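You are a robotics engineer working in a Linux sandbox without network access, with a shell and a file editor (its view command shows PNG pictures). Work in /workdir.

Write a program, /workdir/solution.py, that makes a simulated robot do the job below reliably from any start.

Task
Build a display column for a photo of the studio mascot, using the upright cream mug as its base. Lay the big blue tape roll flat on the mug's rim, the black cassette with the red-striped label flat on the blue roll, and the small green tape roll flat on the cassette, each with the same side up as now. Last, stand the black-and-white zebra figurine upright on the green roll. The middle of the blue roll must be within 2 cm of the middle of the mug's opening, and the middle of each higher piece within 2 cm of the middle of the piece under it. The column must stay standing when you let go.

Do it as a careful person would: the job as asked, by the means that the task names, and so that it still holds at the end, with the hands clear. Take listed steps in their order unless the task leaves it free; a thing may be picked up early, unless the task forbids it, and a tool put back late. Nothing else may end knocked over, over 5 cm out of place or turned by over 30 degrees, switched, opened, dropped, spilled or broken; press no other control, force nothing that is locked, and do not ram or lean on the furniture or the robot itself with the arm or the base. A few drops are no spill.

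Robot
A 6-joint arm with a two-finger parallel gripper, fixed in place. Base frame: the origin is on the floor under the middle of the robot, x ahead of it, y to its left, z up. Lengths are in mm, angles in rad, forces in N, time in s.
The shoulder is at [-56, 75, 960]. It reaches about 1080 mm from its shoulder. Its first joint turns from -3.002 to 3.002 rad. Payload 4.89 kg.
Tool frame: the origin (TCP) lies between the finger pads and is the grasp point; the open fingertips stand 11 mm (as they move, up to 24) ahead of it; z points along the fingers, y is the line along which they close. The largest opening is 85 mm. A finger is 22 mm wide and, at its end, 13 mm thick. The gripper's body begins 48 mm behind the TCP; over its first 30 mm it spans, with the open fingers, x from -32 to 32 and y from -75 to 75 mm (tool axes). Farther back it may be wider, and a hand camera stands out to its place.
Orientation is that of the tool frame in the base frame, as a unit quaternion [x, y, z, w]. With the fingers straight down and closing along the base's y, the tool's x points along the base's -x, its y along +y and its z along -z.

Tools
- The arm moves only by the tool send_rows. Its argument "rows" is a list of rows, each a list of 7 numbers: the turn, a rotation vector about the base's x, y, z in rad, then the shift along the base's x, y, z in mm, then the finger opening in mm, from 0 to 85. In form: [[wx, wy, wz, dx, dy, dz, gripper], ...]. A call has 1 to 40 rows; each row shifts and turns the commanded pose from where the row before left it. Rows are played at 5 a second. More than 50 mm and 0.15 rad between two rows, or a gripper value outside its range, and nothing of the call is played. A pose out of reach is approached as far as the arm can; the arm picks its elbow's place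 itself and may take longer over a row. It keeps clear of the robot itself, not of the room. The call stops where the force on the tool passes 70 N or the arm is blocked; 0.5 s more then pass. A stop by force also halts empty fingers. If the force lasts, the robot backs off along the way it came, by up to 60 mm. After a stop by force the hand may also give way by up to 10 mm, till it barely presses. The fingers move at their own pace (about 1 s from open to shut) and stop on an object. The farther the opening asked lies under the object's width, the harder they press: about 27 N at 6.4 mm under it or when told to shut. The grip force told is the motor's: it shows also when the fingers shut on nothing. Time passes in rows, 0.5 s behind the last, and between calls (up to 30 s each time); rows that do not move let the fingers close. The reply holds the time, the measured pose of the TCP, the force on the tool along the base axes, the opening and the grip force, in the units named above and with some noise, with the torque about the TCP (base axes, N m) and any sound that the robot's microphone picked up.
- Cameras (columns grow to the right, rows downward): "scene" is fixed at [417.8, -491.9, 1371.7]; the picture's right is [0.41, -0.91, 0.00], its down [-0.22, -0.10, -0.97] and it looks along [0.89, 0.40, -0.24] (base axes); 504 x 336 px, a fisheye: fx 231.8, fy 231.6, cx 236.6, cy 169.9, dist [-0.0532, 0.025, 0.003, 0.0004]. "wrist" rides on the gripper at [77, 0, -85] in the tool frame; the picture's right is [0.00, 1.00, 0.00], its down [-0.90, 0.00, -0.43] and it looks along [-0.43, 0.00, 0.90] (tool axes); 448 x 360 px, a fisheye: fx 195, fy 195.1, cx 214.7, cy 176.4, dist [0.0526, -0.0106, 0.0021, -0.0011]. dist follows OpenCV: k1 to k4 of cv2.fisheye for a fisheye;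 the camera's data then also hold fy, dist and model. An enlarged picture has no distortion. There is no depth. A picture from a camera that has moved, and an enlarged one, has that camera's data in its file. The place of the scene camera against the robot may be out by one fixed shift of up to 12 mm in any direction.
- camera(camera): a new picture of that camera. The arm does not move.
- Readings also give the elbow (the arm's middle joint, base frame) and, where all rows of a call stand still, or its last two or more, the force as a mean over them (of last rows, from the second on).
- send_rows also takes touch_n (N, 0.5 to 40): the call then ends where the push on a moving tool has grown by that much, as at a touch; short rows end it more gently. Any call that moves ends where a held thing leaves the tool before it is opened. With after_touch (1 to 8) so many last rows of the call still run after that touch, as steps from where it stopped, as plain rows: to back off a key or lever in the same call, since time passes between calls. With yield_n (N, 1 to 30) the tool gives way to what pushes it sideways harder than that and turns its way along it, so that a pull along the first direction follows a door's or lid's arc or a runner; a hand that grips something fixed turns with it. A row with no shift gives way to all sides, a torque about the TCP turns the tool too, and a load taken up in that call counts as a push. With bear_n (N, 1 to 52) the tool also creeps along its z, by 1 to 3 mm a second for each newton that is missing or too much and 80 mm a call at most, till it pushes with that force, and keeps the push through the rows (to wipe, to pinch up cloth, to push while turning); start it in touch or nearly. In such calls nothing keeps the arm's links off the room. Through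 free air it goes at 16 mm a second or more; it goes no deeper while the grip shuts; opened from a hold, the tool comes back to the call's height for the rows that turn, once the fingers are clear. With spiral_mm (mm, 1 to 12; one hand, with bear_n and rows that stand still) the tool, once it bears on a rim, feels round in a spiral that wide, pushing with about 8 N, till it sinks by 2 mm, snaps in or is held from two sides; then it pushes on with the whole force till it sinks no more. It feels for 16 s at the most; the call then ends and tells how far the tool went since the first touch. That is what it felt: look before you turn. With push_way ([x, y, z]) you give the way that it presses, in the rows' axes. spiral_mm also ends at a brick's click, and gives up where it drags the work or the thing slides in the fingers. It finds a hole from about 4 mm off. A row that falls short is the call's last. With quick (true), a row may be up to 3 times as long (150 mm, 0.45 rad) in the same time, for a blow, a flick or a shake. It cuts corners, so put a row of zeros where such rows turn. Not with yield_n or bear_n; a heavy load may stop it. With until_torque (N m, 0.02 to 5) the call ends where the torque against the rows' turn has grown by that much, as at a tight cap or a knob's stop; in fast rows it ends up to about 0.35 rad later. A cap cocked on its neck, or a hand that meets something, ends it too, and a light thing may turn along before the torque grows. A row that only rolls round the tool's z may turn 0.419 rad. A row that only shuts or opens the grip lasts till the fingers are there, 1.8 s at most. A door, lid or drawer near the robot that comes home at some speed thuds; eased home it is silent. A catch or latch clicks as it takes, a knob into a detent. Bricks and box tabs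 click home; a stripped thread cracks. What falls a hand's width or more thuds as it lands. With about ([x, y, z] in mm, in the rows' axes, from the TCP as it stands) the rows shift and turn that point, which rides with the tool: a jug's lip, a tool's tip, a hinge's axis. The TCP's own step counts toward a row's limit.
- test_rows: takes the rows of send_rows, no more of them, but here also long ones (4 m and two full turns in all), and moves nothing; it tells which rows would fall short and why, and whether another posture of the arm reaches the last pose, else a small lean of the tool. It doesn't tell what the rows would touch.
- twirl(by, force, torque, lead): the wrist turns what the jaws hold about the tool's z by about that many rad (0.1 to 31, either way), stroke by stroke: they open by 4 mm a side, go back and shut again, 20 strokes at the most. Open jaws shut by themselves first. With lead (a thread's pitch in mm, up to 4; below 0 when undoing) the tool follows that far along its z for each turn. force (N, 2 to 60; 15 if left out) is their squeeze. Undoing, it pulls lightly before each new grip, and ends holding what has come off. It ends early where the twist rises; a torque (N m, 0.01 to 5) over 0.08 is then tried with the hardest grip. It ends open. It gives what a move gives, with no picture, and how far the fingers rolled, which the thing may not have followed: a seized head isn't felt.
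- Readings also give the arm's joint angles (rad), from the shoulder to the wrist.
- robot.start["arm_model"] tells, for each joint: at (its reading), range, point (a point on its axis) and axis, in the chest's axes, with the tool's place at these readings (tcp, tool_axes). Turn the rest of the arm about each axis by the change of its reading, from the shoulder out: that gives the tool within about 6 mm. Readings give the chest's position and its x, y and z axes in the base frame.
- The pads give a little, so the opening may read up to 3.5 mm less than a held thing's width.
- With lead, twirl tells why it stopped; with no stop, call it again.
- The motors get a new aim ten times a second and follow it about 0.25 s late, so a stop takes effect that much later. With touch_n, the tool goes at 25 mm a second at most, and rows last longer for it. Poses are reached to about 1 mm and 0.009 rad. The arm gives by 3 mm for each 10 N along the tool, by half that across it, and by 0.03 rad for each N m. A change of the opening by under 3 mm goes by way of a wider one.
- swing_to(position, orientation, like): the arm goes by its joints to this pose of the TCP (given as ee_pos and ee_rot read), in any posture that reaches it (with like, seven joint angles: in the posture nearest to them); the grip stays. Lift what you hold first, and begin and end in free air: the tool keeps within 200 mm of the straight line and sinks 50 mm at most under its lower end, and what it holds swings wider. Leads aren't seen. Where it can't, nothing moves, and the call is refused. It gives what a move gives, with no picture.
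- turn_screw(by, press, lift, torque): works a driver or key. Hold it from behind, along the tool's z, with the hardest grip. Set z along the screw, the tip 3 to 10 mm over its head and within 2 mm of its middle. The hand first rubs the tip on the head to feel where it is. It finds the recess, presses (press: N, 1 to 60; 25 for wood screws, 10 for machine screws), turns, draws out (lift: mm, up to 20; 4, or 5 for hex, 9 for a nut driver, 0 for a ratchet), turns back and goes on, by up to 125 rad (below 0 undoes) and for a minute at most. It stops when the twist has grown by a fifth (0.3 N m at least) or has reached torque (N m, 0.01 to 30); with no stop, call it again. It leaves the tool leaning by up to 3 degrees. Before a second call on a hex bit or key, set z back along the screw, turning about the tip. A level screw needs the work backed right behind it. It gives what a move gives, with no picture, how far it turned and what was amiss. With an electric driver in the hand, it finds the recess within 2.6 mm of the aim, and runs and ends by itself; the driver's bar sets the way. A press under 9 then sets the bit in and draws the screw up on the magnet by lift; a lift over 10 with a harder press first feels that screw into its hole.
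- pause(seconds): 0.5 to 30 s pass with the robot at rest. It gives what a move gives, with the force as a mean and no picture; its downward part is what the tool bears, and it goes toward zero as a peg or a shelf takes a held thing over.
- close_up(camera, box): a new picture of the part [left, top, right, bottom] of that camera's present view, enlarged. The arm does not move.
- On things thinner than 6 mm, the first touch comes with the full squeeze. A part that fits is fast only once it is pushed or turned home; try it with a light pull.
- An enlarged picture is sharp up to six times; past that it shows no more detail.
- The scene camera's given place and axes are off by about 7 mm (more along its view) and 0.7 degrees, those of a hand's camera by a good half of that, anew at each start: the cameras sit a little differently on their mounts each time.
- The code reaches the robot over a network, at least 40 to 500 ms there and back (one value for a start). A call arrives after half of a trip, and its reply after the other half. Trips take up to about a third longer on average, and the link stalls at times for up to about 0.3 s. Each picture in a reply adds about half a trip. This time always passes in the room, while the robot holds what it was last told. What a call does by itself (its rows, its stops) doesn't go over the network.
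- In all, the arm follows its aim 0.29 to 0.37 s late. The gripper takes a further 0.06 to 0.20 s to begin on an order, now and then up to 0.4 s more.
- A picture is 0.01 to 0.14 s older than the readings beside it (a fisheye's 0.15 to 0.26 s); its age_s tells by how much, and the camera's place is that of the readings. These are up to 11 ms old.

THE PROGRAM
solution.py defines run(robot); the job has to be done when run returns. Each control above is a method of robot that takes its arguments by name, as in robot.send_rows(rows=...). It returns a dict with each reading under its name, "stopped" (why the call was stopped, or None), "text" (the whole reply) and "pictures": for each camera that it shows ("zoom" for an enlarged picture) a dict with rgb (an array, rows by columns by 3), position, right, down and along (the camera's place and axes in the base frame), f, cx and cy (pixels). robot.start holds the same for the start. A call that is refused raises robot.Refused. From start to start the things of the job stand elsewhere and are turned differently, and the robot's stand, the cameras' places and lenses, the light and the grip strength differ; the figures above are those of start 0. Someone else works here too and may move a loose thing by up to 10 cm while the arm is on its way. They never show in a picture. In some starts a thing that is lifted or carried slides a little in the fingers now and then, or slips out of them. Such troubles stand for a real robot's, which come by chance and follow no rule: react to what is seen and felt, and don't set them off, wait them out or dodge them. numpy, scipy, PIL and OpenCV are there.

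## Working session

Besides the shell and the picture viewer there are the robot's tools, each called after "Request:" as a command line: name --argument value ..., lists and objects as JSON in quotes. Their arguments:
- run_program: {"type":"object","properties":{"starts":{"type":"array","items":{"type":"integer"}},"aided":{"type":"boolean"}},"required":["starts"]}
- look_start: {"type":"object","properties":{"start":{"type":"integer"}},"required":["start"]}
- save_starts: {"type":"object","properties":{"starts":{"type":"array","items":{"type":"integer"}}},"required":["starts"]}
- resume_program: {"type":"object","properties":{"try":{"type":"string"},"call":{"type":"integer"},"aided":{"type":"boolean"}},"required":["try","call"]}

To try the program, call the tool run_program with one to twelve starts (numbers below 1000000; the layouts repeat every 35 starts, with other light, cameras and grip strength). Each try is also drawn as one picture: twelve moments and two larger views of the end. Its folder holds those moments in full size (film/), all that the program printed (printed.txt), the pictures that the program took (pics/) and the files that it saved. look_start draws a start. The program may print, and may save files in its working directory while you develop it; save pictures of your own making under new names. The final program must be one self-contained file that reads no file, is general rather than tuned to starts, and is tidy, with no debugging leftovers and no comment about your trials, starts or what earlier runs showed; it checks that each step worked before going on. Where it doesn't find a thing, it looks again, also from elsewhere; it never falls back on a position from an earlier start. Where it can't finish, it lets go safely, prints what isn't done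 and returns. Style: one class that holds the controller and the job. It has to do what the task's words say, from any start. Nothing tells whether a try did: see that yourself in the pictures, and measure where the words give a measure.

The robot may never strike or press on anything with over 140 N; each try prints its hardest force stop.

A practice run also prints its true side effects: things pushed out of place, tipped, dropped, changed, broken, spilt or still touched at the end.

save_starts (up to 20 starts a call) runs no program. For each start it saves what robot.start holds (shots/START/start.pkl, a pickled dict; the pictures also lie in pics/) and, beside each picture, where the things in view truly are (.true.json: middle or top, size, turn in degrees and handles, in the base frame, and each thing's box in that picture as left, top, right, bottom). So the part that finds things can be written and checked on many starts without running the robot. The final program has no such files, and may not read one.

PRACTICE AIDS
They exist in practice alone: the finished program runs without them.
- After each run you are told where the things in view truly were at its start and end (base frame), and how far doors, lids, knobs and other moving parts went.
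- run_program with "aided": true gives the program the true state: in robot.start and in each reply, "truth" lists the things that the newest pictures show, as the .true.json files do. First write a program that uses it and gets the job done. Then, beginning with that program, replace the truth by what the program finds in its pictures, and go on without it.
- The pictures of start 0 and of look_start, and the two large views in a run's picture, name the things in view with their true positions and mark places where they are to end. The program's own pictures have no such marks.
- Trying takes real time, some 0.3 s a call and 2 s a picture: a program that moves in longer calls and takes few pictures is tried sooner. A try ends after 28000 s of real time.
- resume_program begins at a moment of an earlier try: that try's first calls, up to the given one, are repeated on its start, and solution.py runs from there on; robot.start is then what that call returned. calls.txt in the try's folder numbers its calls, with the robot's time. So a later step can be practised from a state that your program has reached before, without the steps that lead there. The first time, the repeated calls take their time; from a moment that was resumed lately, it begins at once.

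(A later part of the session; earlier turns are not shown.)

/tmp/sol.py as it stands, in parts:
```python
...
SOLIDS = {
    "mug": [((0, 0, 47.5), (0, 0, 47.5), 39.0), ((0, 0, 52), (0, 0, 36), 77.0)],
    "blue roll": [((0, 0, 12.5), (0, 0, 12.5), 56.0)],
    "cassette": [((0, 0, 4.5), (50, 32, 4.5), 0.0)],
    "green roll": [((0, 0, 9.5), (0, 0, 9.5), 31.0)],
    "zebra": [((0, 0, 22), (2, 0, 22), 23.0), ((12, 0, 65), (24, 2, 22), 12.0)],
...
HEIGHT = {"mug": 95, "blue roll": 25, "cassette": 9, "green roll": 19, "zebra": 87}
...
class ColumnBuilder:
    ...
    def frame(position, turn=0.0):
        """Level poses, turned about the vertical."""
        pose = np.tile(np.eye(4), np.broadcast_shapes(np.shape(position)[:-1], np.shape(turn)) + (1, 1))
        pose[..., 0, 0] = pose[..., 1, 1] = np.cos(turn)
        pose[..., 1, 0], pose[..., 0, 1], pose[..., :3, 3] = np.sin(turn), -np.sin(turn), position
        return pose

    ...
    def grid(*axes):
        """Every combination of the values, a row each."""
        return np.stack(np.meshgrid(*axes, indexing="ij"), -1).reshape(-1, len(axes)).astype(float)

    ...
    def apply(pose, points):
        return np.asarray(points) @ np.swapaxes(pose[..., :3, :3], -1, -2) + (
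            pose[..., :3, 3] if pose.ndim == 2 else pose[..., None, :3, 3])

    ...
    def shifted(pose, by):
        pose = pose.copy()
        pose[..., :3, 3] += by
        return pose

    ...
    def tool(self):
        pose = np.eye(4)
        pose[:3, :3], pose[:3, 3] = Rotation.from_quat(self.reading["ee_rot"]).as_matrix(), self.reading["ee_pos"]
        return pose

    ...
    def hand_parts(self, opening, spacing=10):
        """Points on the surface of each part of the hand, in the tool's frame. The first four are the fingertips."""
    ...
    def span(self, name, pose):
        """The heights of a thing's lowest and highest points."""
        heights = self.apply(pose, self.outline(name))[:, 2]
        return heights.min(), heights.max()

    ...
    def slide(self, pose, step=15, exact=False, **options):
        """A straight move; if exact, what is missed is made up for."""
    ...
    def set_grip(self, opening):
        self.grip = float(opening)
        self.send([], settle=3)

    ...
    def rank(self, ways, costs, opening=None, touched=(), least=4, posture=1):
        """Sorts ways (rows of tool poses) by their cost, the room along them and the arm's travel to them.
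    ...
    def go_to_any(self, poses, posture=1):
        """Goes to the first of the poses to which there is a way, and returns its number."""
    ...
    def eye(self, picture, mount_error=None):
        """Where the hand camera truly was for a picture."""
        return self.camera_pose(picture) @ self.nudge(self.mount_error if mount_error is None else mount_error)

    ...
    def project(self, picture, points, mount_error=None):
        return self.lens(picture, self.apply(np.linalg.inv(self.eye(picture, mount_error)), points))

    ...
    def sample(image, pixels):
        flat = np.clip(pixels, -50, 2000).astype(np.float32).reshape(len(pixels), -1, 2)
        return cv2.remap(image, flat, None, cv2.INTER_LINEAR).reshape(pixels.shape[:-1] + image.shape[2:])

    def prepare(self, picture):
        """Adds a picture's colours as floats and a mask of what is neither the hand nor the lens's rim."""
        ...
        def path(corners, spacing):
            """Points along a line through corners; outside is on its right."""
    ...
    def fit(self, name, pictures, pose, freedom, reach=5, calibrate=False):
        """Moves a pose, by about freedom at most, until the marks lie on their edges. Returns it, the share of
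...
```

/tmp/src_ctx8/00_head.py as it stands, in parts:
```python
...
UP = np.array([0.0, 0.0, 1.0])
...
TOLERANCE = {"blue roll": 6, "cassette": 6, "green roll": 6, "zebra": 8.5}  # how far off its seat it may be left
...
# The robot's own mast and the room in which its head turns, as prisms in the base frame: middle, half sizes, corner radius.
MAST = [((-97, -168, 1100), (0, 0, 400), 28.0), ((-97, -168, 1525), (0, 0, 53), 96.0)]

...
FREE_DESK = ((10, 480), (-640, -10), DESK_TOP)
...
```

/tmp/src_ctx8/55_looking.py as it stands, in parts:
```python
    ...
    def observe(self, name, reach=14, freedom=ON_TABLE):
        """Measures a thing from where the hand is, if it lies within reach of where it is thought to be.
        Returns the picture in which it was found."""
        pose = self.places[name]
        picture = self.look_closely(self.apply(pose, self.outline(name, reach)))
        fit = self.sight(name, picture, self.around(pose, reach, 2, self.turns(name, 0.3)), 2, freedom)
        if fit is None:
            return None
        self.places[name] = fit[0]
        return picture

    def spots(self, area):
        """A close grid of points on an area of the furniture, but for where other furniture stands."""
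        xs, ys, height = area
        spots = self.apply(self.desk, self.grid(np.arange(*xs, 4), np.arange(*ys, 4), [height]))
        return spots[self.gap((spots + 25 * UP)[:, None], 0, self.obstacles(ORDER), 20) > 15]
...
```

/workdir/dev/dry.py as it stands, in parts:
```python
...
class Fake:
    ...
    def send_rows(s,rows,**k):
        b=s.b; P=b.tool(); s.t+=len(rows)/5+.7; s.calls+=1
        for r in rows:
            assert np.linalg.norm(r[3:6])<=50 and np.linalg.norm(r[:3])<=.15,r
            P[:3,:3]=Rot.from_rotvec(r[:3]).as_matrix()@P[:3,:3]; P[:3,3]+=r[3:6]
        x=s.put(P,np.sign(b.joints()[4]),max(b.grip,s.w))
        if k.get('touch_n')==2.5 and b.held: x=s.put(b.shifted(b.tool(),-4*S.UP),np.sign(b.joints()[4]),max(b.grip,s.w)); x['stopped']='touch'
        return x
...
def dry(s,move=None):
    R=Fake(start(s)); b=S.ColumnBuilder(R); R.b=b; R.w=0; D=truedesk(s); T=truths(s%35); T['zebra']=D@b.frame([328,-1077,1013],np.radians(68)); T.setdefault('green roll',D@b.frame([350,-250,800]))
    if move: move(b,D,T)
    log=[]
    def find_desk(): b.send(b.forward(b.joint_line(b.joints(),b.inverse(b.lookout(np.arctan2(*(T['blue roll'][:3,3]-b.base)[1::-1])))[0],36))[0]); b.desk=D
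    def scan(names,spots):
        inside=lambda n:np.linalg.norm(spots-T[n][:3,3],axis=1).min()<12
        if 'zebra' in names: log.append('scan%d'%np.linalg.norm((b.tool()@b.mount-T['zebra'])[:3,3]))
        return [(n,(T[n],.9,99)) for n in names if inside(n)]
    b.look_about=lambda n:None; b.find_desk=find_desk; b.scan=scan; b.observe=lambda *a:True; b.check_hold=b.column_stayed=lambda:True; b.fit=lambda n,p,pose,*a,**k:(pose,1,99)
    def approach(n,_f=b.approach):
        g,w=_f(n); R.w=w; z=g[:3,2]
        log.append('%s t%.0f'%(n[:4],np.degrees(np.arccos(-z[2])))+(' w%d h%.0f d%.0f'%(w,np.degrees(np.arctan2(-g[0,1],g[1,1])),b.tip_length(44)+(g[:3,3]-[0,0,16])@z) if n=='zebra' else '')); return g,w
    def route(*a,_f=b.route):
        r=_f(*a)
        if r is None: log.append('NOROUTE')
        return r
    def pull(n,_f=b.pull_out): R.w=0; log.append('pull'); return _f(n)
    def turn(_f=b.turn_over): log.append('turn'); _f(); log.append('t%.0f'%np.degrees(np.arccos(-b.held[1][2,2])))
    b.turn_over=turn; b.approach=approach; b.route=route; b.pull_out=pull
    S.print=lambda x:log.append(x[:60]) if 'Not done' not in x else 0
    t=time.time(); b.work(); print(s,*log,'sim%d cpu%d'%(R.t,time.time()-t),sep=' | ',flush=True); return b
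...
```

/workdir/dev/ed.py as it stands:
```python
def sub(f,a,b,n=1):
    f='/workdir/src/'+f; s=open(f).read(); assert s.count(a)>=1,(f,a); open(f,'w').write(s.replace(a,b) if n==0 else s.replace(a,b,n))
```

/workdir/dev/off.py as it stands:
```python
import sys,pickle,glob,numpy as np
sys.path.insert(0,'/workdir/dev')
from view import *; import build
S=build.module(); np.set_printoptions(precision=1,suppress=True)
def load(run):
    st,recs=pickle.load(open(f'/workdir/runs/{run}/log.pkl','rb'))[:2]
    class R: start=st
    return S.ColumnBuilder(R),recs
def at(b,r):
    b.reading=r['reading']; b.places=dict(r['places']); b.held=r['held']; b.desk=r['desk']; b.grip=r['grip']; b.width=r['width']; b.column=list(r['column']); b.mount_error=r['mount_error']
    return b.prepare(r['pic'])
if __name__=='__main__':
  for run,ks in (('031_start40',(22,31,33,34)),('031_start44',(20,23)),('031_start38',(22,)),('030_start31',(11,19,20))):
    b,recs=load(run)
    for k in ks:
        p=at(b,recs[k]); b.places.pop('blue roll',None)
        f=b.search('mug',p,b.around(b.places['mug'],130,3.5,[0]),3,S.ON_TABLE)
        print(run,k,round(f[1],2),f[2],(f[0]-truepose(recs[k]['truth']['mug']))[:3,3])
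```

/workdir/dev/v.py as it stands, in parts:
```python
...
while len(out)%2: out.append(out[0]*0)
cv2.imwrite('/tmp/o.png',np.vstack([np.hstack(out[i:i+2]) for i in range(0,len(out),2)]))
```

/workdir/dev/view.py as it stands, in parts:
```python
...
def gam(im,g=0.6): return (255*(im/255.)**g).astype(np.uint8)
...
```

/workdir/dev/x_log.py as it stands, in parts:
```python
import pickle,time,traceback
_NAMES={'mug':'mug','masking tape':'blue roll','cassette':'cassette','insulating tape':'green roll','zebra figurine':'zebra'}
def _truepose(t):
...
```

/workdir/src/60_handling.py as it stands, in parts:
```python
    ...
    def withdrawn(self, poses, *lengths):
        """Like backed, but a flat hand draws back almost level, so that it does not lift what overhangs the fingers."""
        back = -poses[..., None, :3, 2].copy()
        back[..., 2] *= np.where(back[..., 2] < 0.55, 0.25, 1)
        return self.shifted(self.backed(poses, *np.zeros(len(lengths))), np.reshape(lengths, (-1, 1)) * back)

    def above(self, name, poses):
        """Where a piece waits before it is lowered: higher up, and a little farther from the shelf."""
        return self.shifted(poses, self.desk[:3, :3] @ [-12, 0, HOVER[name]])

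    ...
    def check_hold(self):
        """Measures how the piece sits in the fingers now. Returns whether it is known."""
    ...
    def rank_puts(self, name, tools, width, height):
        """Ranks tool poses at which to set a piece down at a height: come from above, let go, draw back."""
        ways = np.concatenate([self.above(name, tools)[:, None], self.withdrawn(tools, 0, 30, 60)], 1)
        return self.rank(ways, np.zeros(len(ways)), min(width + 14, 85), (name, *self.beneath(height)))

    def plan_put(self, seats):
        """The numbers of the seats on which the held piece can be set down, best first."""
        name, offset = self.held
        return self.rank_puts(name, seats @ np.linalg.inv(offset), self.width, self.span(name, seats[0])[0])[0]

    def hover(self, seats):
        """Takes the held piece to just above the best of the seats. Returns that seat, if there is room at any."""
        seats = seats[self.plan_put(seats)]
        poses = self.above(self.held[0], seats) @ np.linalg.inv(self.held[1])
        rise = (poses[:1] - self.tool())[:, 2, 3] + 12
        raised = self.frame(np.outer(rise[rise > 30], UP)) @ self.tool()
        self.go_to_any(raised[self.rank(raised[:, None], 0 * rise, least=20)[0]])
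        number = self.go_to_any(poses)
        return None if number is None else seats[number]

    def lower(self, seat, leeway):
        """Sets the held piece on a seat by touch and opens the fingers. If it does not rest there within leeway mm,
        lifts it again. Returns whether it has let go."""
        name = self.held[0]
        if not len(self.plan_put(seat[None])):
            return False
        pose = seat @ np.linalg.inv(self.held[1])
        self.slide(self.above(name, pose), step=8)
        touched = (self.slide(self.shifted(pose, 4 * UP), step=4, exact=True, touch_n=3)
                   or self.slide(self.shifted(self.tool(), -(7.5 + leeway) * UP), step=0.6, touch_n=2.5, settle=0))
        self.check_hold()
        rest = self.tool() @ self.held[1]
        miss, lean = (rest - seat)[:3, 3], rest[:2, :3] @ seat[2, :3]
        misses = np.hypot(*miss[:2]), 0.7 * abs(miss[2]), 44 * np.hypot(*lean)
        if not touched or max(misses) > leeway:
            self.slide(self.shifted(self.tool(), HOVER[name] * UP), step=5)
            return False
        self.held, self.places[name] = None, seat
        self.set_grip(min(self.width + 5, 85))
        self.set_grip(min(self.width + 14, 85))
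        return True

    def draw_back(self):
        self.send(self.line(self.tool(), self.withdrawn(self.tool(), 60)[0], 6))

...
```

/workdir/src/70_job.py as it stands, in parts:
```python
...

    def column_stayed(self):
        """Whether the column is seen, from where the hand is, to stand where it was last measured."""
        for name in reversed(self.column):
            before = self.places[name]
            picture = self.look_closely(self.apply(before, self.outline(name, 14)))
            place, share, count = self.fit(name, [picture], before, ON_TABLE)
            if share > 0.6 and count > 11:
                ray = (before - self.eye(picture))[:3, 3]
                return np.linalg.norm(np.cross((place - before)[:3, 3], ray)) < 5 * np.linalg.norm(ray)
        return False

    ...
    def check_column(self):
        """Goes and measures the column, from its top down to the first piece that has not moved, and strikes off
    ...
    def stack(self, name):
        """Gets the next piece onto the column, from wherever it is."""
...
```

```bash
cd /workdir/dev; python3 - <<'E'
from ed import sub
sub('00_head.py','(0, 0, 400), 28.0)','(0, 0, 400), 33.0)')
sub('55_looking.py','''        if fit is None:
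            return None
        self.places[name] = fit[0]
        return picture
''','''        if fit is None:
            return None
        ray = (pose - self.eye(picture))[:3, 3]
        ray /= np.linalg.norm(ray)
        deeper = (fit[0] - pose)[:3, 3] @ ray
        doubtful = abs(ray[2]) < 0.45 and abs(deeper) < 9  # a view from the side tells the distance badly
        self.places[name] = self.shifted(fit[0], -doubtful * deeper * ray * [1, 1, 0])
        return picture
''')
sub('60_handling.py','''    def above(self, name, poses):''','''    def sunk(self, poses, height):
        """Where tool poses go as the fingers open over a surface at a height. A flat hand sinks nearly to it,
        so that its fingers pass under what overhangs them, even if the piece has slid."""
        lowest = self.apply(poses, np.concatenate(self.hand_parts(58)[:2]))[..., 2].min(-1)
        return self.shifted(poses, -((poses[..., 2, 2] > -0.55) * (lowest - height - 3).clip(0, 15))[..., None] * UP)

    def above(self, name, poses):''')
sub('60_handling.py','''        ways = np.concatenate([self.above(name, tools)[:, None], self.withdrawn(tools, 0, 30, 60)], 1)
''','''        leaving = self.withdrawn(self.sunk(tools, height), 5, 30, 60)
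        ways = np.concatenate([self.above(name, tools)[:, None], tools[:, None], leaving], 1)
''')
sub('60_handling.py','''        self.set_grip(min(self.width + 5, 85))
        self.set_grip(min(self.width + 14, 85))
        return True
''','''        self.set_grip(min(self.reading["opening"] + 5, 85))
        self.slide(self.sunk(self.tool(), self.span(name, seat)[0]), step=3)
        self.set_grip(min(self.width + 14, 85))
        return True
''')
sub('60_handling.py','''    def hover(self, seats):''','''    def carry_beside(self, seats):
        """Carries the held piece low over the desk to near the best of the seats, but well inside the desk's edges,
        so that it would not fall far if it slipped."""
        name, offset = self.held
        for pose in self.above(name, seats[self.plan_put(seats)[:1]]) @ np.linalg.inv(offset):
            far, heading, rise = *self.grid(np.arange(100, 320, 20), np.arange(24) * np.pi / 12).T, (pose - self.tool())[2, 3]
            high = self.frame(far[:, None] * self.frame(0 * UP, heading)[:, :3, 0]) @ pose
            ways = np.stack([self.shifted(high, -rise * UP), self.shifted(high, 12 * UP)], 1)
            x, y, _ = self.apply(np.linalg.inv(self.desk), (high @ offset)[:, :3, 3]).T
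            outside = np.max([130 - x, y + 130, FREE_DESK[1][0] + 50 - y, 0 * x], 0)
            costs = outside / 30 + far / 120 + np.linalg.norm((ways[:, 0] - self.tool())[:, :3, 3], axis=1) / 200
            self.go_to_any(ways[self.rank(ways, costs, least=20)[0], 0] if rise > 30 else [])

    def hover(self, seats):''')
sub('60_handling.py','''        name = self.held[0]
        for attempt in range(4):
            if attempt and not self.check_column():
                raise InterruptedError("the column has lost a piece")
            seat = self.hover(self.seat(name, np.arange(36) * np.pi / 18)) if self.check_hold() else None
            if seat is None:
                break
            if (self.column_stayed() or attempt % 2) and self.check_hold() and self.lower(seat, 0.65 * TOLERANCE[name]):
                return self.draw_back()
''','''        name, turns, bare = self.held[0], np.arange(36) * np.pi / 18, len(self.column) == 1
        self.carry_beside(self.seat(name, turns))
        for attempt in range(4):
            if (attempt or bare and not self.column_stayed()) and not self.check_column():
                raise InterruptedError("the column has lost a piece")
            seat = self.hover(self.seat(name, turns)) if self.check_hold() else None
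            if seat is None:
                break
            stayed = self.column_stayed(if_hidden=bare) or attempt % 2
            if stayed and self.check_hold() and self.lower(seat, 0.65 * TOLERANCE[name]):
                return self.draw_back()
''')
sub('70_job.py','def column_stayed(self):','def column_stayed(self, if_hidden=False):')
sub('70_job.py','''< 5 * np.linalg.norm(ray)
        return False''','''< 5 * np.linalg.norm(ray)
        return if_hidden''')
E
sed -i 's/b.check_hold=b.column_stayed=lambda:True/b.check_hold=b.column_stayed=lambda **k:True/' dry.py
python3 - <<'E'
s=open('/workdir/dev/dry.py').read()
s=s.replace("    b.turn_over=turn;","""    def carry(seats,_f=b.carry_beside):
        f=lambda:(np.linalg.inv(D)@b.tool()@b.held[1])[:3,3].round().astype(int)
        a=f(); R.top=0; _f(seats)
        if b.held[0]!='zebra': log.append('%s>%s top%d col%s'%(a[:2],f()[:2],R.top,(np.linalg.inv(D)@seats[0])[:2,3].round().astype(int) if b.held[0]=='blue roll' else ''))
    b.carry_beside=carry
    b.turn_over=turn;""").replace("P[:3,3]+=r[3:6]\n","P[:3,3]+=r[3:6]; s.top=max(getattr(s,'top',0),P[2,3])\n")
open('/workdir/dev/dry.py','w').write(s)
E
(python3 dry.py 12 14 21 19 0 > /tmp/a.txt 2>&1 & python3 dry.py 17 25 27 23 7 > /tmp/b.txt 2>&1; wait); cat /tmp/a.txt /tmp/b.txt
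```

```text
12 | blue t0 | [ 199 -296]>[ 191 -321] top884 col[ 113 -477] | cass t0 | [  63 -184]>[ 147 -304] top875 col | pull | gree t0 | [ 190 -260]>[ 181 -339] top876 col | scan399 | NOROUTE | zebr t65 w44 h-15 d9 | The column stands. | sim270 cpu44
14 | blue t0 | [  54 -323]>[ 128 -318] top884 col[  93 -492] | cass t0 | [  47 -182]>[ 128 -318] top875 col | gree t0 | [ 194 -212]>[ 171 -336] top877 col | scan401 | zebr t0 w34 h0 d-24 | The column stands. | sim206 cpu39
21 | blue t0 | [  94 -331]>[ 164 -325] top880 col[ 129 -499] | cass t0 | [ 187 -207]>[ 164 -325] top875 col | pull | gree t0 | [ 190 -260]>[ 158 -345] top876 col | scan400 | zebr t72 w44 h-120 d5 | The column stands. | sim257 cpu34
19 | blue t0 | [ 138 -356]>[ 128 -337] top884 col[  83 -549] | cass t0 | [  62 -206]>[ 128 -337] top875 col | pull | gree t0 | [ 190 -260]>[ 151 -411] top876 col | scan400 | zebr t65 w44 h-100 d7 | The column stands. | sim260 cpu35
0 | blue t0 | [  62 -326]>[ 147 -349] top885 col[ 113 -523] | cass t0 | [  94 -133]>[ 147 -349] top876 col | pull | gree t0 | [ 190 -260]>[ 142 -368] top877 col | scan401 | zebr t65 w44 h-65 d12 | The column stands. | sim261 cpu38
17 | blue t0 | [ 158 -261]>[ 151 -314] top884 col[ 116 -488] | cass t0 | [  30 -211]>[ 145 -333] top876 col | pull | gree t0 | [ 190 -260]>[ 184 -349] top876 col | scan401 | zebr t65 w44 h-80 d12 | The column stands. | sim236 cpu42
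25 | blue t0 | [  75 -358]>[ 114 -386] top884 col[  79 -560] | cass t11 | [  80 -161]>[ 129 -328] top877 col | pull | gree t11 | [ 190 -240]>[ 157 -404] top878 col | scan401 | zebr t65 w44 h-80 d12 | The column stands. | sim276 cpu32
27 | blue t0 | [  76 -373]>[ 146 -383] top885 col[  68 -539] | cass t0 | [ 125 -173]>[ 146 -383] top875 col | pull | gree t0 | [ 190 -260]>[ 136 -401] top876 col | scan398 | zebr t65 w44 h-90 d12 | The column stands. | sim267 cpu36
23 | blue t0 | [  94 -449]>[ 116 -505] top884 col[ 241 -392] | cass t0 | [  70 -192]>[ 149 -253] top875 col | pull | gree t0 | [ 190 -220]>[ 183 -218] top876 col | scan400 | zebr t65 w44 h-65 d12 | The column stands. | sim264 cpu33
7 | blue t0 | [  99 -305]>[ 145 -309] top878 col[  67 -465] | cass t0 | [ 109 -186]>[ 145 -309] top876 col | gree t0 | [ 213 -381]>[ 210 -375] top876 col | scan401 | zebr t65 w44 h-65 d12 | The column stands. | sim202 cpu34
```

```bash
cd /workdir/dev; cat > /tmp/coll.py <<'E'
import sys,glob,pickle; sys.path.insert(0,'/workdir/dev')
from off import *
out=[]
for d in sorted(glob.glob('/workdir/runs/02[3-9]*')+glob.glob('/workdir/runs/03*')):
    try: b,recs=load(d.split('/')[-1])
    except Exception as e: continue
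    for k,r in enumerate(recs):
        if r['held'] or r['desk'] is None or not r['mount_error'].any() or r['pic'].get('model')=='fisheye': continue
        for n,f in r['fits'][-1:]:
            if 'roll' in n and f[0] is not None and f[1]>0.85 and f[0][2,2]>0.99:
                at(b,r); e=b.eye(r['pic'])[:3,3]-f[0][:3,3]
                if np.hypot(*e[:2])<0.3*e[2] and e[2]<330 and not(n=='blue roll' and 'cassette' in r['column']) and 'zebra' not in r['column']:
                    p=b.prepare(r['pic']); out.append(dict(run=d.split('/')[-1],k=k,name=n,pose=f[0],pic={a:v for a,v in p.items() if a!='colour'},me=r['mount_error'],truth=r['truth'][n],e=e))
pickle.dump(out,open('/tmp/rolls.pkl','wb')); print(len(out),sum(o['name']=='green roll' for o in out),sum(o['truth']['tilt']>90 for o in out))
E
python3 /tmp/coll.py; cat > /tmp/un.py <<'E'
import sys,pickle; sys.path.insert(0,'/workdir/dev')
from off import *
b,_=load('033_start51'); O=pickle.load(open('/tmp/rolls.pkl','rb'))
def unwrap(o,offs,n=720):
    b.mount_error=o['me']; R=S.SOLIDS[o['name']][0][2]; a=np.arange(n)*2*np.pi/n+np.radians(o['truth']['yaw'])
    P=o['pose'][:3,3]+[0,0,S.HEIGHT[o['name']]]+(R+offs)[:,None,None]*np.stack([np.cos(a),np.sin(a),0*a],-1)
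    return b.sample(o['pic']['rgb'],b.project(o['pic'],P))
if __name__=='__main__':
    ims=[]
    for name in('blue roll','green roll'):
        L=[o for o in O if o['name']==name]; L=L[::len(L)//9]+[o for o in L if o['truth']['tilt']>90][::3]
        for o in L:
            im=gam(unwrap(o,np.arange(-2,5,0.16),1300)[...,::-1].copy()); cv2.putText(im,'%s %d off%d z%d t%d'%(o['run'],o['k'],np.hypot(*o['e'][:2]),o['e'][2],o['truth']['tilt']),(300,10),0,.35,(255,255,255),1); ims.append(im)
    cv2.imwrite('/tmp/o.png',np.vstack(ims))
E
python3 /tmp/un.py
```

```text
219 88 9
```

View /tmp/o.png

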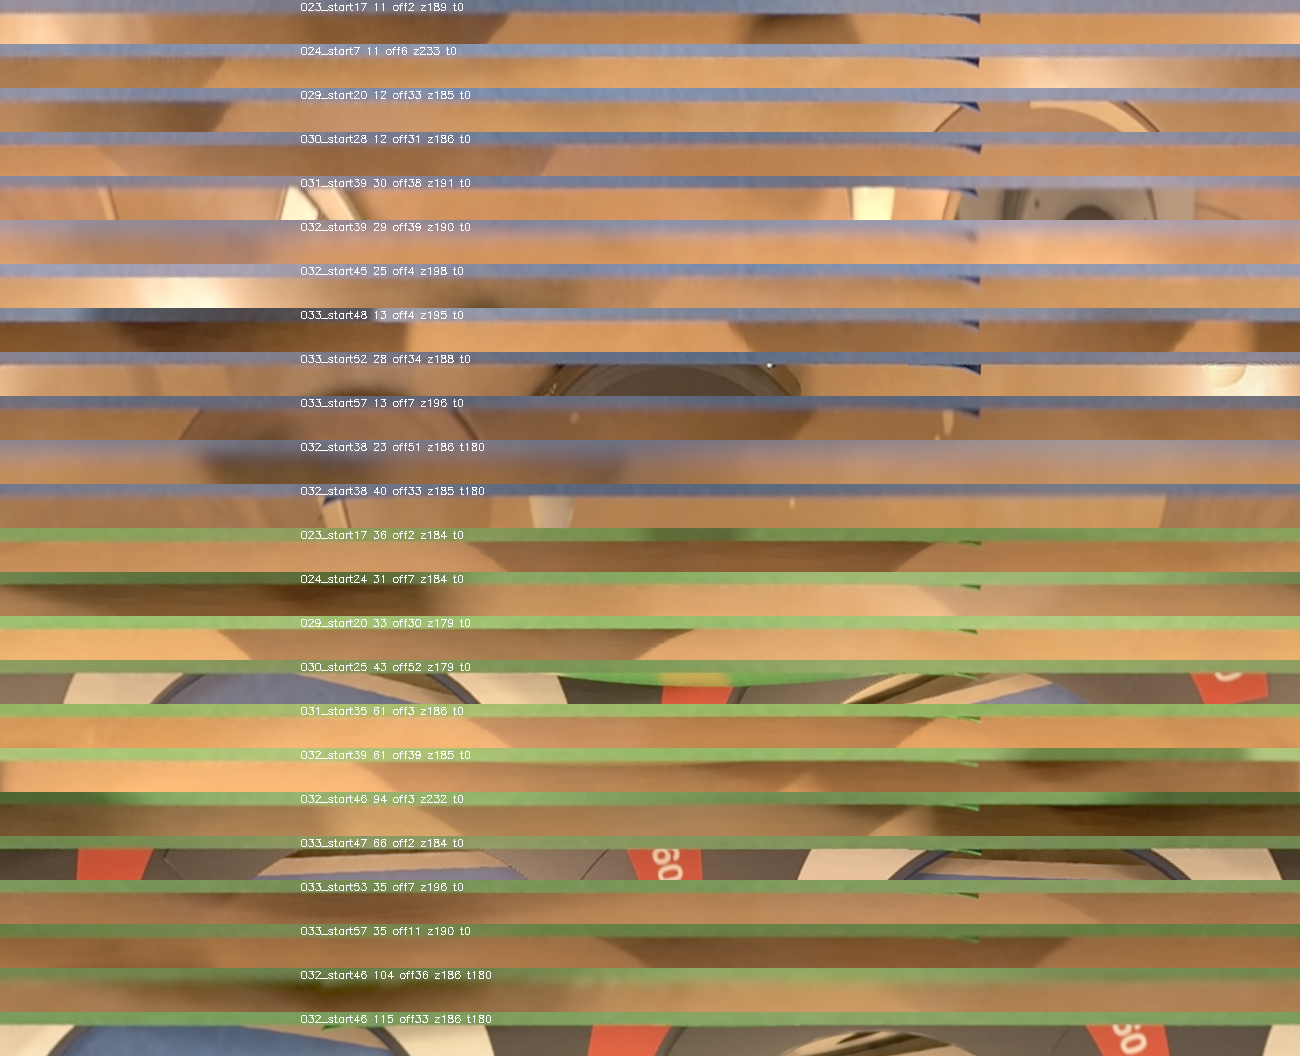

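```bash
cd /workdir/dev; cat > /tmp/un2.py <<'E'
exec(open('/tmp/un.py').read().split("if __name__")[0])
from scipy.ndimage import gaussian_filter1d as gf, median_filter, uniform_filter1d as uf
def prof(o,var):
    R=S.SOLIDS[o['name']][0][2]; n=int(2*np.pi*R/0.25); offs=np.arange(-2.5,4,0.125)
    c=unwrap(o,offs,n).astype(float)+12; W=S.BLUE if 'blue' in o['name'] else S.GREEN
    if var==0: c=gf(c,1,axis=1,mode='wrap')
    else: c=(np.log(gf(c,1,axis=1,mode='wrap'))@W)[...,None]
    fg,bg=c[:6].mean(0),c[-8:].mean(0); d=fg-bg
    al=np.sum((c[6:-8]-bg)*d,-1)/(np.sum(d*d,-1)+(100,0.02)[var])
    r=np.clip(al,-0.2,1.2).sum(0)*0.125 if var<2 else 0
    return r-median_filter(r,100,mode='wrap')
def read(r):
    pk=gf(r,3,mode='wrap').argmax(); x=np.roll(r,40-pk)[:81]
    return pk/len(r)*360,x[40],x[20:36].mean()-x[45:61].mean()
def read2(r):
    k=np.arange(-24,25); T=np.where(k<=0,np.clip(1+k/18,0,1),0); T=gf(T,1.5); T-=T.mean(); T/=T@T
    from scipy.ndimage import correlate1d
    a,c=correlate1d(r,T,mode='wrap'),correlate1d(r,T[::-1],mode='wrap')
    return (a if a.max()>c.max() else c).argmax()/len(r)*360,max(a.max(),c.max()),a.max()-c.max()
if __name__=='__main__':
  for name in('blue roll','green roll'):
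    L=[o for o in O if o['name']==name and o['pic']['f']/o['e'][2]>2.2]
    for var in(0,1):
      for rd in(read,read2):
        V=np.array([rd(prof(o,var)) for o in L]); s=np.array([1 if o['truth']['tilt']<90 else -1 for o in L])
        ok=np.abs(V[:,0]-np.where(s>0,270,90))<7; v=V[:,2]*s
        print(name,var,rd.__name__,len(L),'located',ok.sum(),'height',np.percentile(V[ok,1],[5,50]).round(2).tolist(),'asym',np.percentile(v,[0,2,5,10,25,50]).round(2).tolist(),'wrong',[(L[i]['run'][4:],L[i]['k']) for i in np.flatnonzero(v<0)][:6])
E
python3 /tmp/un2.py
```

```text
blue roll 0 read 70 located 31 height [0.92, 1.22] asym [-1.39, -1.15, -0.79, -0.39, -0.14, 0.39] wrong [('start32', 20), ('start16', 20), ('start15', 12), ('start15', 18), ('start15', 26), ('start25', 23)]
blue roll 0 read2 70 located 31 height [0.89, 1.49] asym [-0.83, -0.77, -0.58, -0.23, -0.02, 0.19] wrong [('start32', 20), ('start16', 20), ('start14', 20), ('start15', 12), ('start15', 18), ('start15', 26)]
blue roll 1 read 70 located 64 height [0.72, 1.08] asym [-0.75, -0.49, -0.13, 0.14, 0.29, 0.38] wrong [('start16', 20), ('start39', 12), ('start39', 20), ('start46', 61), ('start51', 23)]
blue roll 1 read2 70 located 59 height [0.9, 1.45] asym [-0.49, -0.18, -0.1, -0.03, 0.17, 0.25] wrong [('start16', 20), ('start22', 20), ('start39', 12), ('start39', 20), ('start39', 42), ('start46', 61)]
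green roll 0 read 86 located 2 height [2.24, 2.31] asym [-2.99, -2.57, -2.07, -0.87, -0.49, -0.04] wrong [('start17', 36), ('start32', 40), ('start16', 40), ('start17', 43), ('start17', 52), ('start10', 45)]
green roll 0 read2 86 located 3 height [0.86, 0.99] asym [-2.24, -1.53, -0.7, -0.51, -0.31, 0.0] wrong [('start17', 36), ('start32', 40), ('start16', 40), ('start17', 43), ('start24', 31), ('start7', 43)]
green roll 1 read 86 located 74 height [0.35, 0.68] asym [-0.47, -0.39, -0.17, -0.07, 0.17, 0.29] wrong [('start17', 52), ('start3', 33), ('start25', 43), ('start28', 41), ('start33', 44), ('start38', 79)]
green roll 1 read2 86 located 70 height [0.51, 0.89] asym [-0.36, -0.23, -0.07, -0.02, 0.11, 0.23] wrong [('start17', 52), ('start3', 33), ('start21', 43), ('start25', 43), ('start38', 87), ('start38', 88)]
```

```bash
cd /workdir/dev; cat > /tmp/un3.py <<'E'
exec(open('/tmp/un2.py').read().split("if __name__")[0])
ims=[]
for name in('blue roll','green roll'):
    L=[o for o in O if o['name']==name and o['pic']['f']/o['e'][2]>2.2]
    for o in L:
        r=prof(o,1); v=read(r); s=1 if o['truth']['tilt']<90 else -1
        if v[2]*s<0.12:
            im=gam(unwrap(o,np.arange(-2,4,0.16),1300)[...,::-1].copy()); cv2.putText(im,'%s %d off%d z%d t%d %s'%(o['run'],o['k'],np.hypot(*o['e'][:2]),o['e'][2],o['truth']['tilt'],np.round(v,2).tolist()),(300,10),0,.35,(255,255,255),1)
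            cv2.polylines(im,[np.int32(np.c_[np.linspace(0,1300,len(r)),28+r*8])],False,(0,0,255)); ims.append(im)
cv2.imwrite('/tmp/o.png',np.vstack(ims))
E
python3 /tmp/un3.py
```

```text
Traceback (most recent call last):
  File "/tmp/un3.py", line 1, in <module>
    exec(open('/tmp/un2.py').read().split("if __name__")[0])
    ~~~~^^^^^^^^^^^^^^^^^^^^^^^^^^^^^^^^^^^^^^^^^^^^^^^^^^^^
  File "<string>", line 1
    exec(open('/tmp/un.py').read().split("
                                         ^
SyntaxError: unterminated string literal (detected at line 1)
```

View /tmp/o.png

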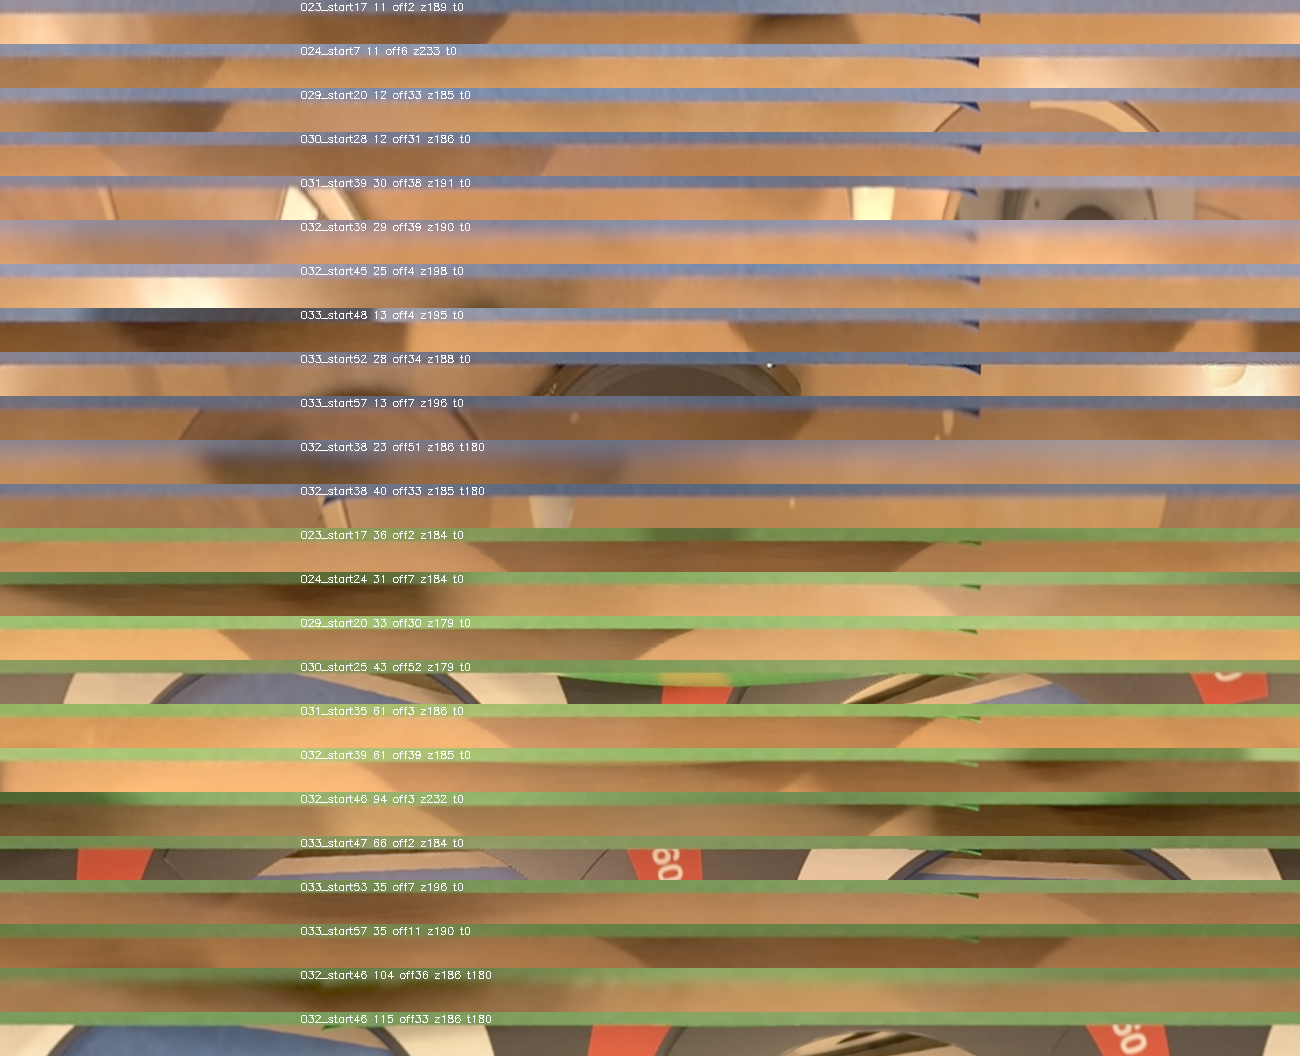

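```bash
cd /workdir/dev; sed -i '1s/.*/import sys; sys.path.insert(0,"\/tmp"); from un import */' /tmp/un2.py; sed -i '1s/.*/import sys; sys.path.insert(0,"\/tmp"); from un2 import */' /tmp/un3.py; python3 /tmp/un3.py && echo ok
```

```text
ok
```

View /tmp/o.png

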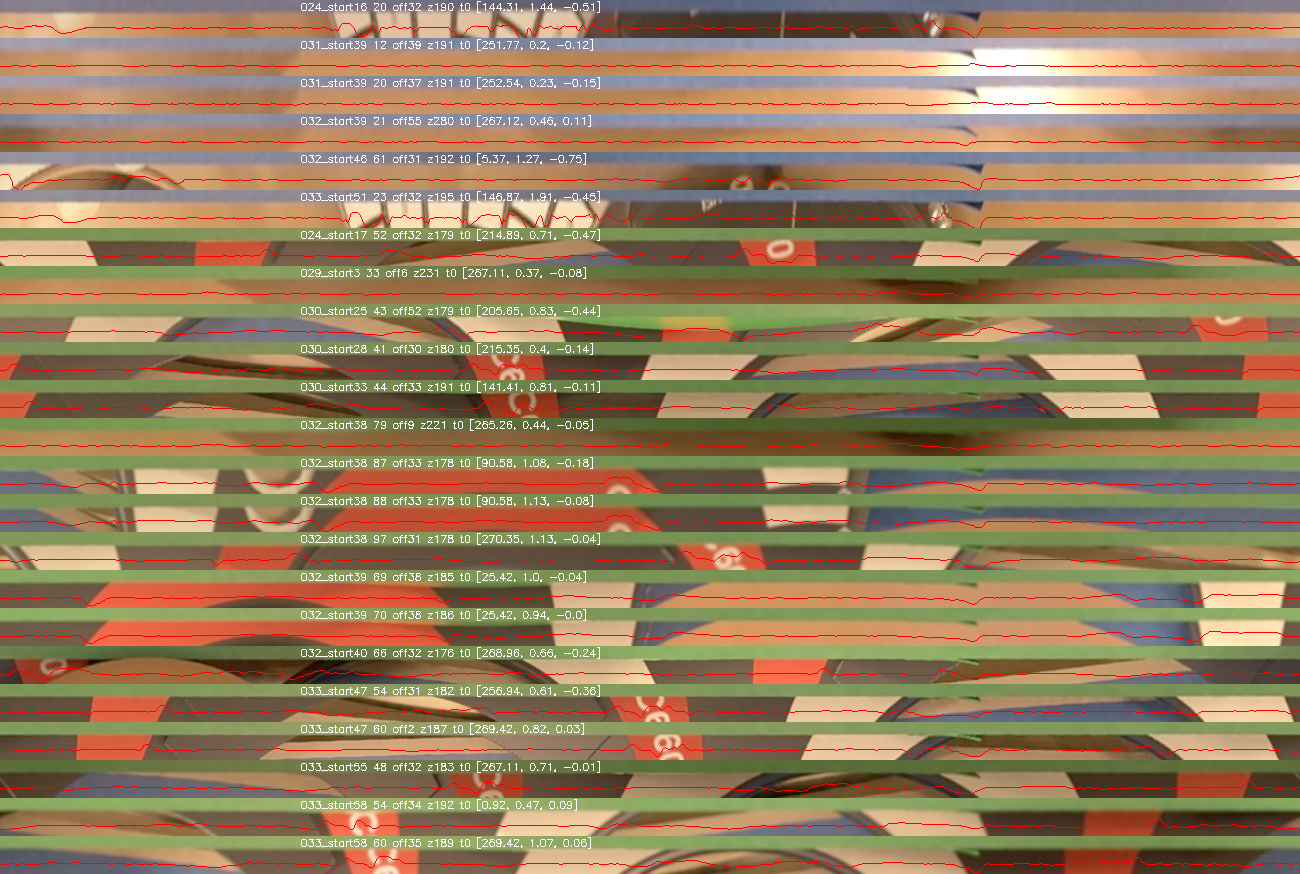

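```bash
cd /workdir/dev; cat > /tmp/un4.py <<'E'
import sys; sys.path.insert(0,"/tmp"); from un2 import *
def prof(o,lo,hi,dark,loc):
    R=S.SOLIDS[o['name']][0][2]; n=int(2*np.pi*R/0.25); offs=np.arange(-2,3,0.125)
    c=unwrap(o,offs,n).astype(float)+dark; W=S.BLUE if 'blue' in o['name'] else S.GREEN
    f=np.log(gf(c,1,axis=1,mode='wrap'))@W
    fg=f[:6].mean(0); bg=np.median(f[-4:]); fg=gf(fg,20,mode='wrap') if loc else np.median(fg)
    r=np.clip(((f-bg)/(fg-bg)-lo)/(hi-lo),0,1).sum(0)*0.125
    return r-median_filter(r,100,mode='wrap')
if __name__=='__main__':
  for name in('blue roll','green roll'):
    L=[o for o in O if o['name']==name and o['pic']['f']/o['e'][2]>2.2]; desk=np.array([o['pose'][2,3]<810 for o in L])
    for a in[(0.15,0.85,12,1),(0.3,0.7,12,1),(0.3,0.7,12,0),(0.4,0.8,12,1),(0.5,0.9,12,1),(0.3,1,12,1),(0.3,0.7,3,1),(0.4,0.8,3,1),(0.2,0.6,3,1)]:
        V=np.array([read(prof(o,*a)) for o in L]); s=np.array([1 if o['truth']['tilt']<90 else -1 for o in L])
        ok=np.abs(V[:,0]-np.where(s>0,270,90))<7; v=V[:,2]*s
        print(name,a,len(L),'located',ok.sum(),'h',np.percentile(V[ok,1],[5,50]).round(2).tolist(),'desk',np.percentile(v[desk],[0,3,10,25,50]).round(2).tolist(),'col',np.percentile(v[~desk],[0,3,10,25,50]).round(2).tolist())
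E
python3 /tmp/un4.py
```

```text
blue roll (0.15, 0.85, 12, 1) 70 located 50 h [0.73, 1.07] desk [-0.05, -0.02, 0.05, 0.39, 0.42] col [-1.05, -0.91, -0.78, -0.54, 0.39]
blue roll (0.3, 0.7, 12, 1) 70 located 46 h [0.28, 1.07] desk [-0.03, -0.03, 0.02, 0.37, 0.44] col [-1.32, -1.15, -1.02, -0.59, -0.03]
blue roll (0.3, 0.7, 12, 0) 70 located 46 h [0.66, 1.05] desk [-0.02, 0.03, 0.06, 0.35, 0.42] col [-1.08, -1.01, -0.82, -0.64, 0.22]
blue roll (0.4, 0.8, 12, 1) 70 located 51 h [0.72, 1.04] desk [-0.04, -0.03, 0.05, 0.35, 0.41] col [-1.1, -0.93, -0.78, -0.37, 0.39]
blue roll (0.5, 0.9, 12, 1) 70 located 61 h [0.52, 1.01] desk [-0.01, 0.04, 0.08, 0.31, 0.4] col [-0.52, -0.48, -0.01, 0.33, 0.41]
blue roll (0.3, 1, 12, 1) 70 located 53 h [0.69, 0.92] desk [0.02, 0.02, 0.07, 0.36, 0.44] col [-0.83, -0.81, -0.58, -0.16, 0.41]
blue roll (0.3, 0.7, 3, 1) 70 located 45 h [0.31, 1.07] desk [-0.12, -0.07, 0.02, 0.37, 0.44] col [-1.38, -1.16, -1.02, -0.64, -0.06]
blue roll (0.4, 0.8, 3, 1) 70 located 53 h [0.44, 1.03] desk [-0.07, -0.04, 0.01, 0.35, 0.41] col [-1.17, -0.99, -0.79, -0.5, 0.39]
blue roll (0.2, 0.6, 3, 1) 70 located 37 h [0.75, 1.14] desk [-0.05, -0.0, 0.02, 0.38, 0.46] col [-1.41, -1.25, -1.2, -0.91, -0.34]
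green roll (0.15, 0.85, 12, 1) 86 located 83 h [0.4, 0.7] desk [0.14, 0.18, 0.19, 0.26, 0.3] col [-0.25, 0.04, 0.09, 0.2, 0.28]
green roll (0.3, 0.7, 12, 1) 86 located 85 h [0.43, 0.71] desk [0.14, 0.15, 0.2, 0.25, 0.29] col [0.02, 0.06, 0.13, 0.23, 0.28]
green roll (0.3, 0.7, 12, 0) 86 located 85 h [0.46, 0.72] desk [0.13, 0.14, 0.2, 0.25, 0.31] col [0.02, 0.06, 0.14, 0.24, 0.29]
green roll (0.4, 0.8, 12, 1) 86 located 84 h [0.43, 0.7] desk [0.07, 0.19, 0.23, 0.29, 0.32] col [0.01, 0.06, 0.16, 0.27, 0.31]
green roll (0.5, 0.9, 12, 1) 86 located 83 h [0.42, 0.67] desk [-0.15, 0.03, 0.23, 0.29, 0.35] col [0.04, 0.09, 0.23, 0.27, 0.32]
green roll (0.3, 1, 12, 1) 86 located 83 h [0.42, 0.66] desk [-0.11, 0.12, 0.2, 0.28, 0.34] col [-0.56, 0.12, 0.16, 0.28, 0.35]
green roll (0.3, 0.7, 3, 1) 86 located 75 h [0.43, 0.72] desk [0.06, 0.09, 0.12, 0.23, 0.32] col [-0.38, -0.27, -0.07, 0.05, 0.24]
green roll (0.4, 0.8, 3, 1) 86 located 78 h [0.41, 0.7] desk [0.01, 0.08, 0.16, 0.29, 0.33] col [-0.02, 0.03, 0.07, 0.18, 0.28]
green roll (0.2, 0.6, 3, 1) 86 located 62 h [0.51, 0.72] desk [-0.21, -0.04, 0.1, 0.24, 0.28] col [-0.36, -0.34, -0.23, -0.04, 0.17]
```

```bash
cd /workdir/dev; cat > /tmp/un5.py <<'E'
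import sys; sys.path.insert(0,"/tmp"); from un2 import *
from scipy.ndimage import maximum_filter1d as mx
def prof(o,lo,hi,dark,mode):
    R=S.SOLIDS[o['name']][0][2]; n=int(2*np.pi*R/0.25); offs=np.arange(-2,3,0.125)
    c=unwrap(o,offs,n).astype(float)+dark; W=S.BLUE if 'blue' in o['name'] else S.GREEN
    f=np.log(gf(c,1,axis=1,mode='wrap'))@W
    fg=np.median(f[:6]); bg=f[-4:].mean(0); m=np.median(bg)
    bg=np.maximum(bg,m) if mode==0 else np.maximum(gf(mx(bg,mode,mode='wrap'),mode/4,mode='wrap'),m)
    r=np.clip(((f-bg)/np.maximum(fg-bg,0.2)-lo)/(hi-lo),0,1).sum(0)*0.125
    return r-median_filter(r,100,mode='wrap')
if __name__=='__main__':
  for name in('blue roll','green roll'):
    L=[o for o in O if o['name']==name and o['pic']['f']/o['e'][2]>2.2]; desk=np.array([o['pose'][2,3]<810 for o in L])
    for a in[(0.3,0.7,12,0),(0.3,0.7,12,20),(0.3,0.7,12,40),(0.2,0.8,12,20),(0.2,0.8,12,40),(0.3,0.9,12,30),(0.3,0.7,6,30)]:
        V=np.array([read(prof(o,*a)) for o in L]); s=np.array([1 if o['truth']['tilt']<90 else -1 for o in L])
        ok=np.abs(V[:,0]-np.where(s>0,270,90))<7; v=V[:,2]*s
        print(name,a,len(L),'located',ok.sum(),'h',np.percentile(V[ok,1],[5,50]).round(2).tolist(),'desk',np.percentile(v[desk],[0,3,10,25,50]).round(2).tolist(),'col',np.percentile(v[~desk],[0,3,10,25,50]).round(2).tolist())
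    print([(L[i]['run'],L[i]['k'],V[i].round(2).tolist()) for i in np.flatnonzero(v<0.1)])
E
python3 /tmp/un5.py
```

```text
blue roll (0.3, 0.7, 12, 0) 70 located 67 h [0.69, 1.07] desk [-0.15, -0.14, 0.12, 0.34, 0.41] col [0.26, 0.3, 0.32, 0.39, 0.42]
blue roll (0.3, 0.7, 12, 20) 70 located 68 h [0.63, 1.07] desk [-0.14, -0.1, 0.04, 0.34, 0.42] col [0.31, 0.34, 0.35, 0.4, 0.43]
blue roll (0.3, 0.7, 12, 40) 70 located 66 h [0.7, 1.07] desk [-0.09, -0.05, 0.03, 0.33, 0.42] col [0.24, 0.3, 0.35, 0.4, 0.43]
blue roll (0.2, 0.8, 12, 20) 70 located 67 h [0.64, 1.07] desk [-0.14, -0.09, 0.03, 0.34, 0.41] col [0.24, 0.35, 0.36, 0.39, 0.43]
blue roll (0.2, 0.8, 12, 40) 70 located 66 h [0.71, 1.07] desk [-0.09, -0.05, 0.04, 0.33, 0.41] col [0.25, 0.3, 0.37, 0.4, 0.44]
blue roll (0.3, 0.9, 12, 30) 70 located 65 h [0.64, 1.0] desk [-0.12, -0.09, 0.01, 0.3, 0.37] col [0.14, 0.32, 0.35, 0.38, 0.43]
blue roll (0.3, 0.7, 6, 30) 70 located 66 h [0.68, 1.07] desk [-0.11, -0.07, -0.0, 0.34, 0.41] col [0.24, 0.32, 0.35, 0.39, 0.43]
[('031_start39', 12, [251.77, 0.14, -0.07]), ('031_start39', 20, [252.54, 0.18, -0.11]), ('031_start40', 12, [269.17, 0.44, 0.01]), ('031_start44', 12, [11.0, 0.08, -0.01]), ('032_start44', 11, [11.51, 0.07, -0.01])]
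green roll (0.3, 0.7, 12, 0) 86 located 85 h [0.43, 0.71] desk [0.12, 0.15, 0.19, 0.25, 0.3] col [-0.0, 0.04, 0.14, 0.25, 0.31]
green roll (0.3, 0.7, 12, 20) 86 located 84 h [0.44, 0.71] desk [0.13, 0.15, 0.2, 0.25, 0.31] col [-0.01, 0.04, 0.14, 0.25, 0.31]
green roll (0.3, 0.7, 12, 40) 86 located 84 h [0.44, 0.71] desk [0.13, 0.15, 0.2, 0.25, 0.3] col [-0.02, 0.05, 0.13, 0.25, 0.32]
green roll (0.2, 0.8, 12, 20) 86 located 84 h [0.45, 0.7] desk [0.15, 0.16, 0.19, 0.27, 0.29] col [0.01, 0.07, 0.17, 0.26, 0.32]
green roll (0.2, 0.8, 12, 40) 86 located 84 h [0.46, 0.7] desk [0.12, 0.15, 0.18, 0.26, 0.3] col [-0.0, 0.08, 0.18, 0.26, 0.32]
green roll (0.3, 0.9, 12, 30) 86 located 84 h [0.48, 0.71] desk [-0.0, 0.18, 0.22, 0.29, 0.33] col [0.02, 0.05, 0.18, 0.29, 0.35]
green roll (0.3, 0.7, 6, 30) 86 located 83 h [0.44, 0.73] desk [0.1, 0.12, 0.18, 0.25, 0.31] col [-0.12, -0.0, 0.06, 0.23, 0.3]
[('024_start17', 43, [269.88, 0.41, 0.1]), ('028_start7', 43, [268.96, 0.31, -0.0]), ('030_start15', 47, [258.79, 0.49, 0.0]), ('032_start38', 97, [270.35, 0.7, 0.01]), ('033_start47', 60, [269.88, 1.06, 0.06]), ('033_start47', 66, [269.88, 0.9, 0.09]), ('033_start53', 43, [117.38, 0.42, -0.12]), ('033_start55', 48, [268.5, 0.39, 0.08])]
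```

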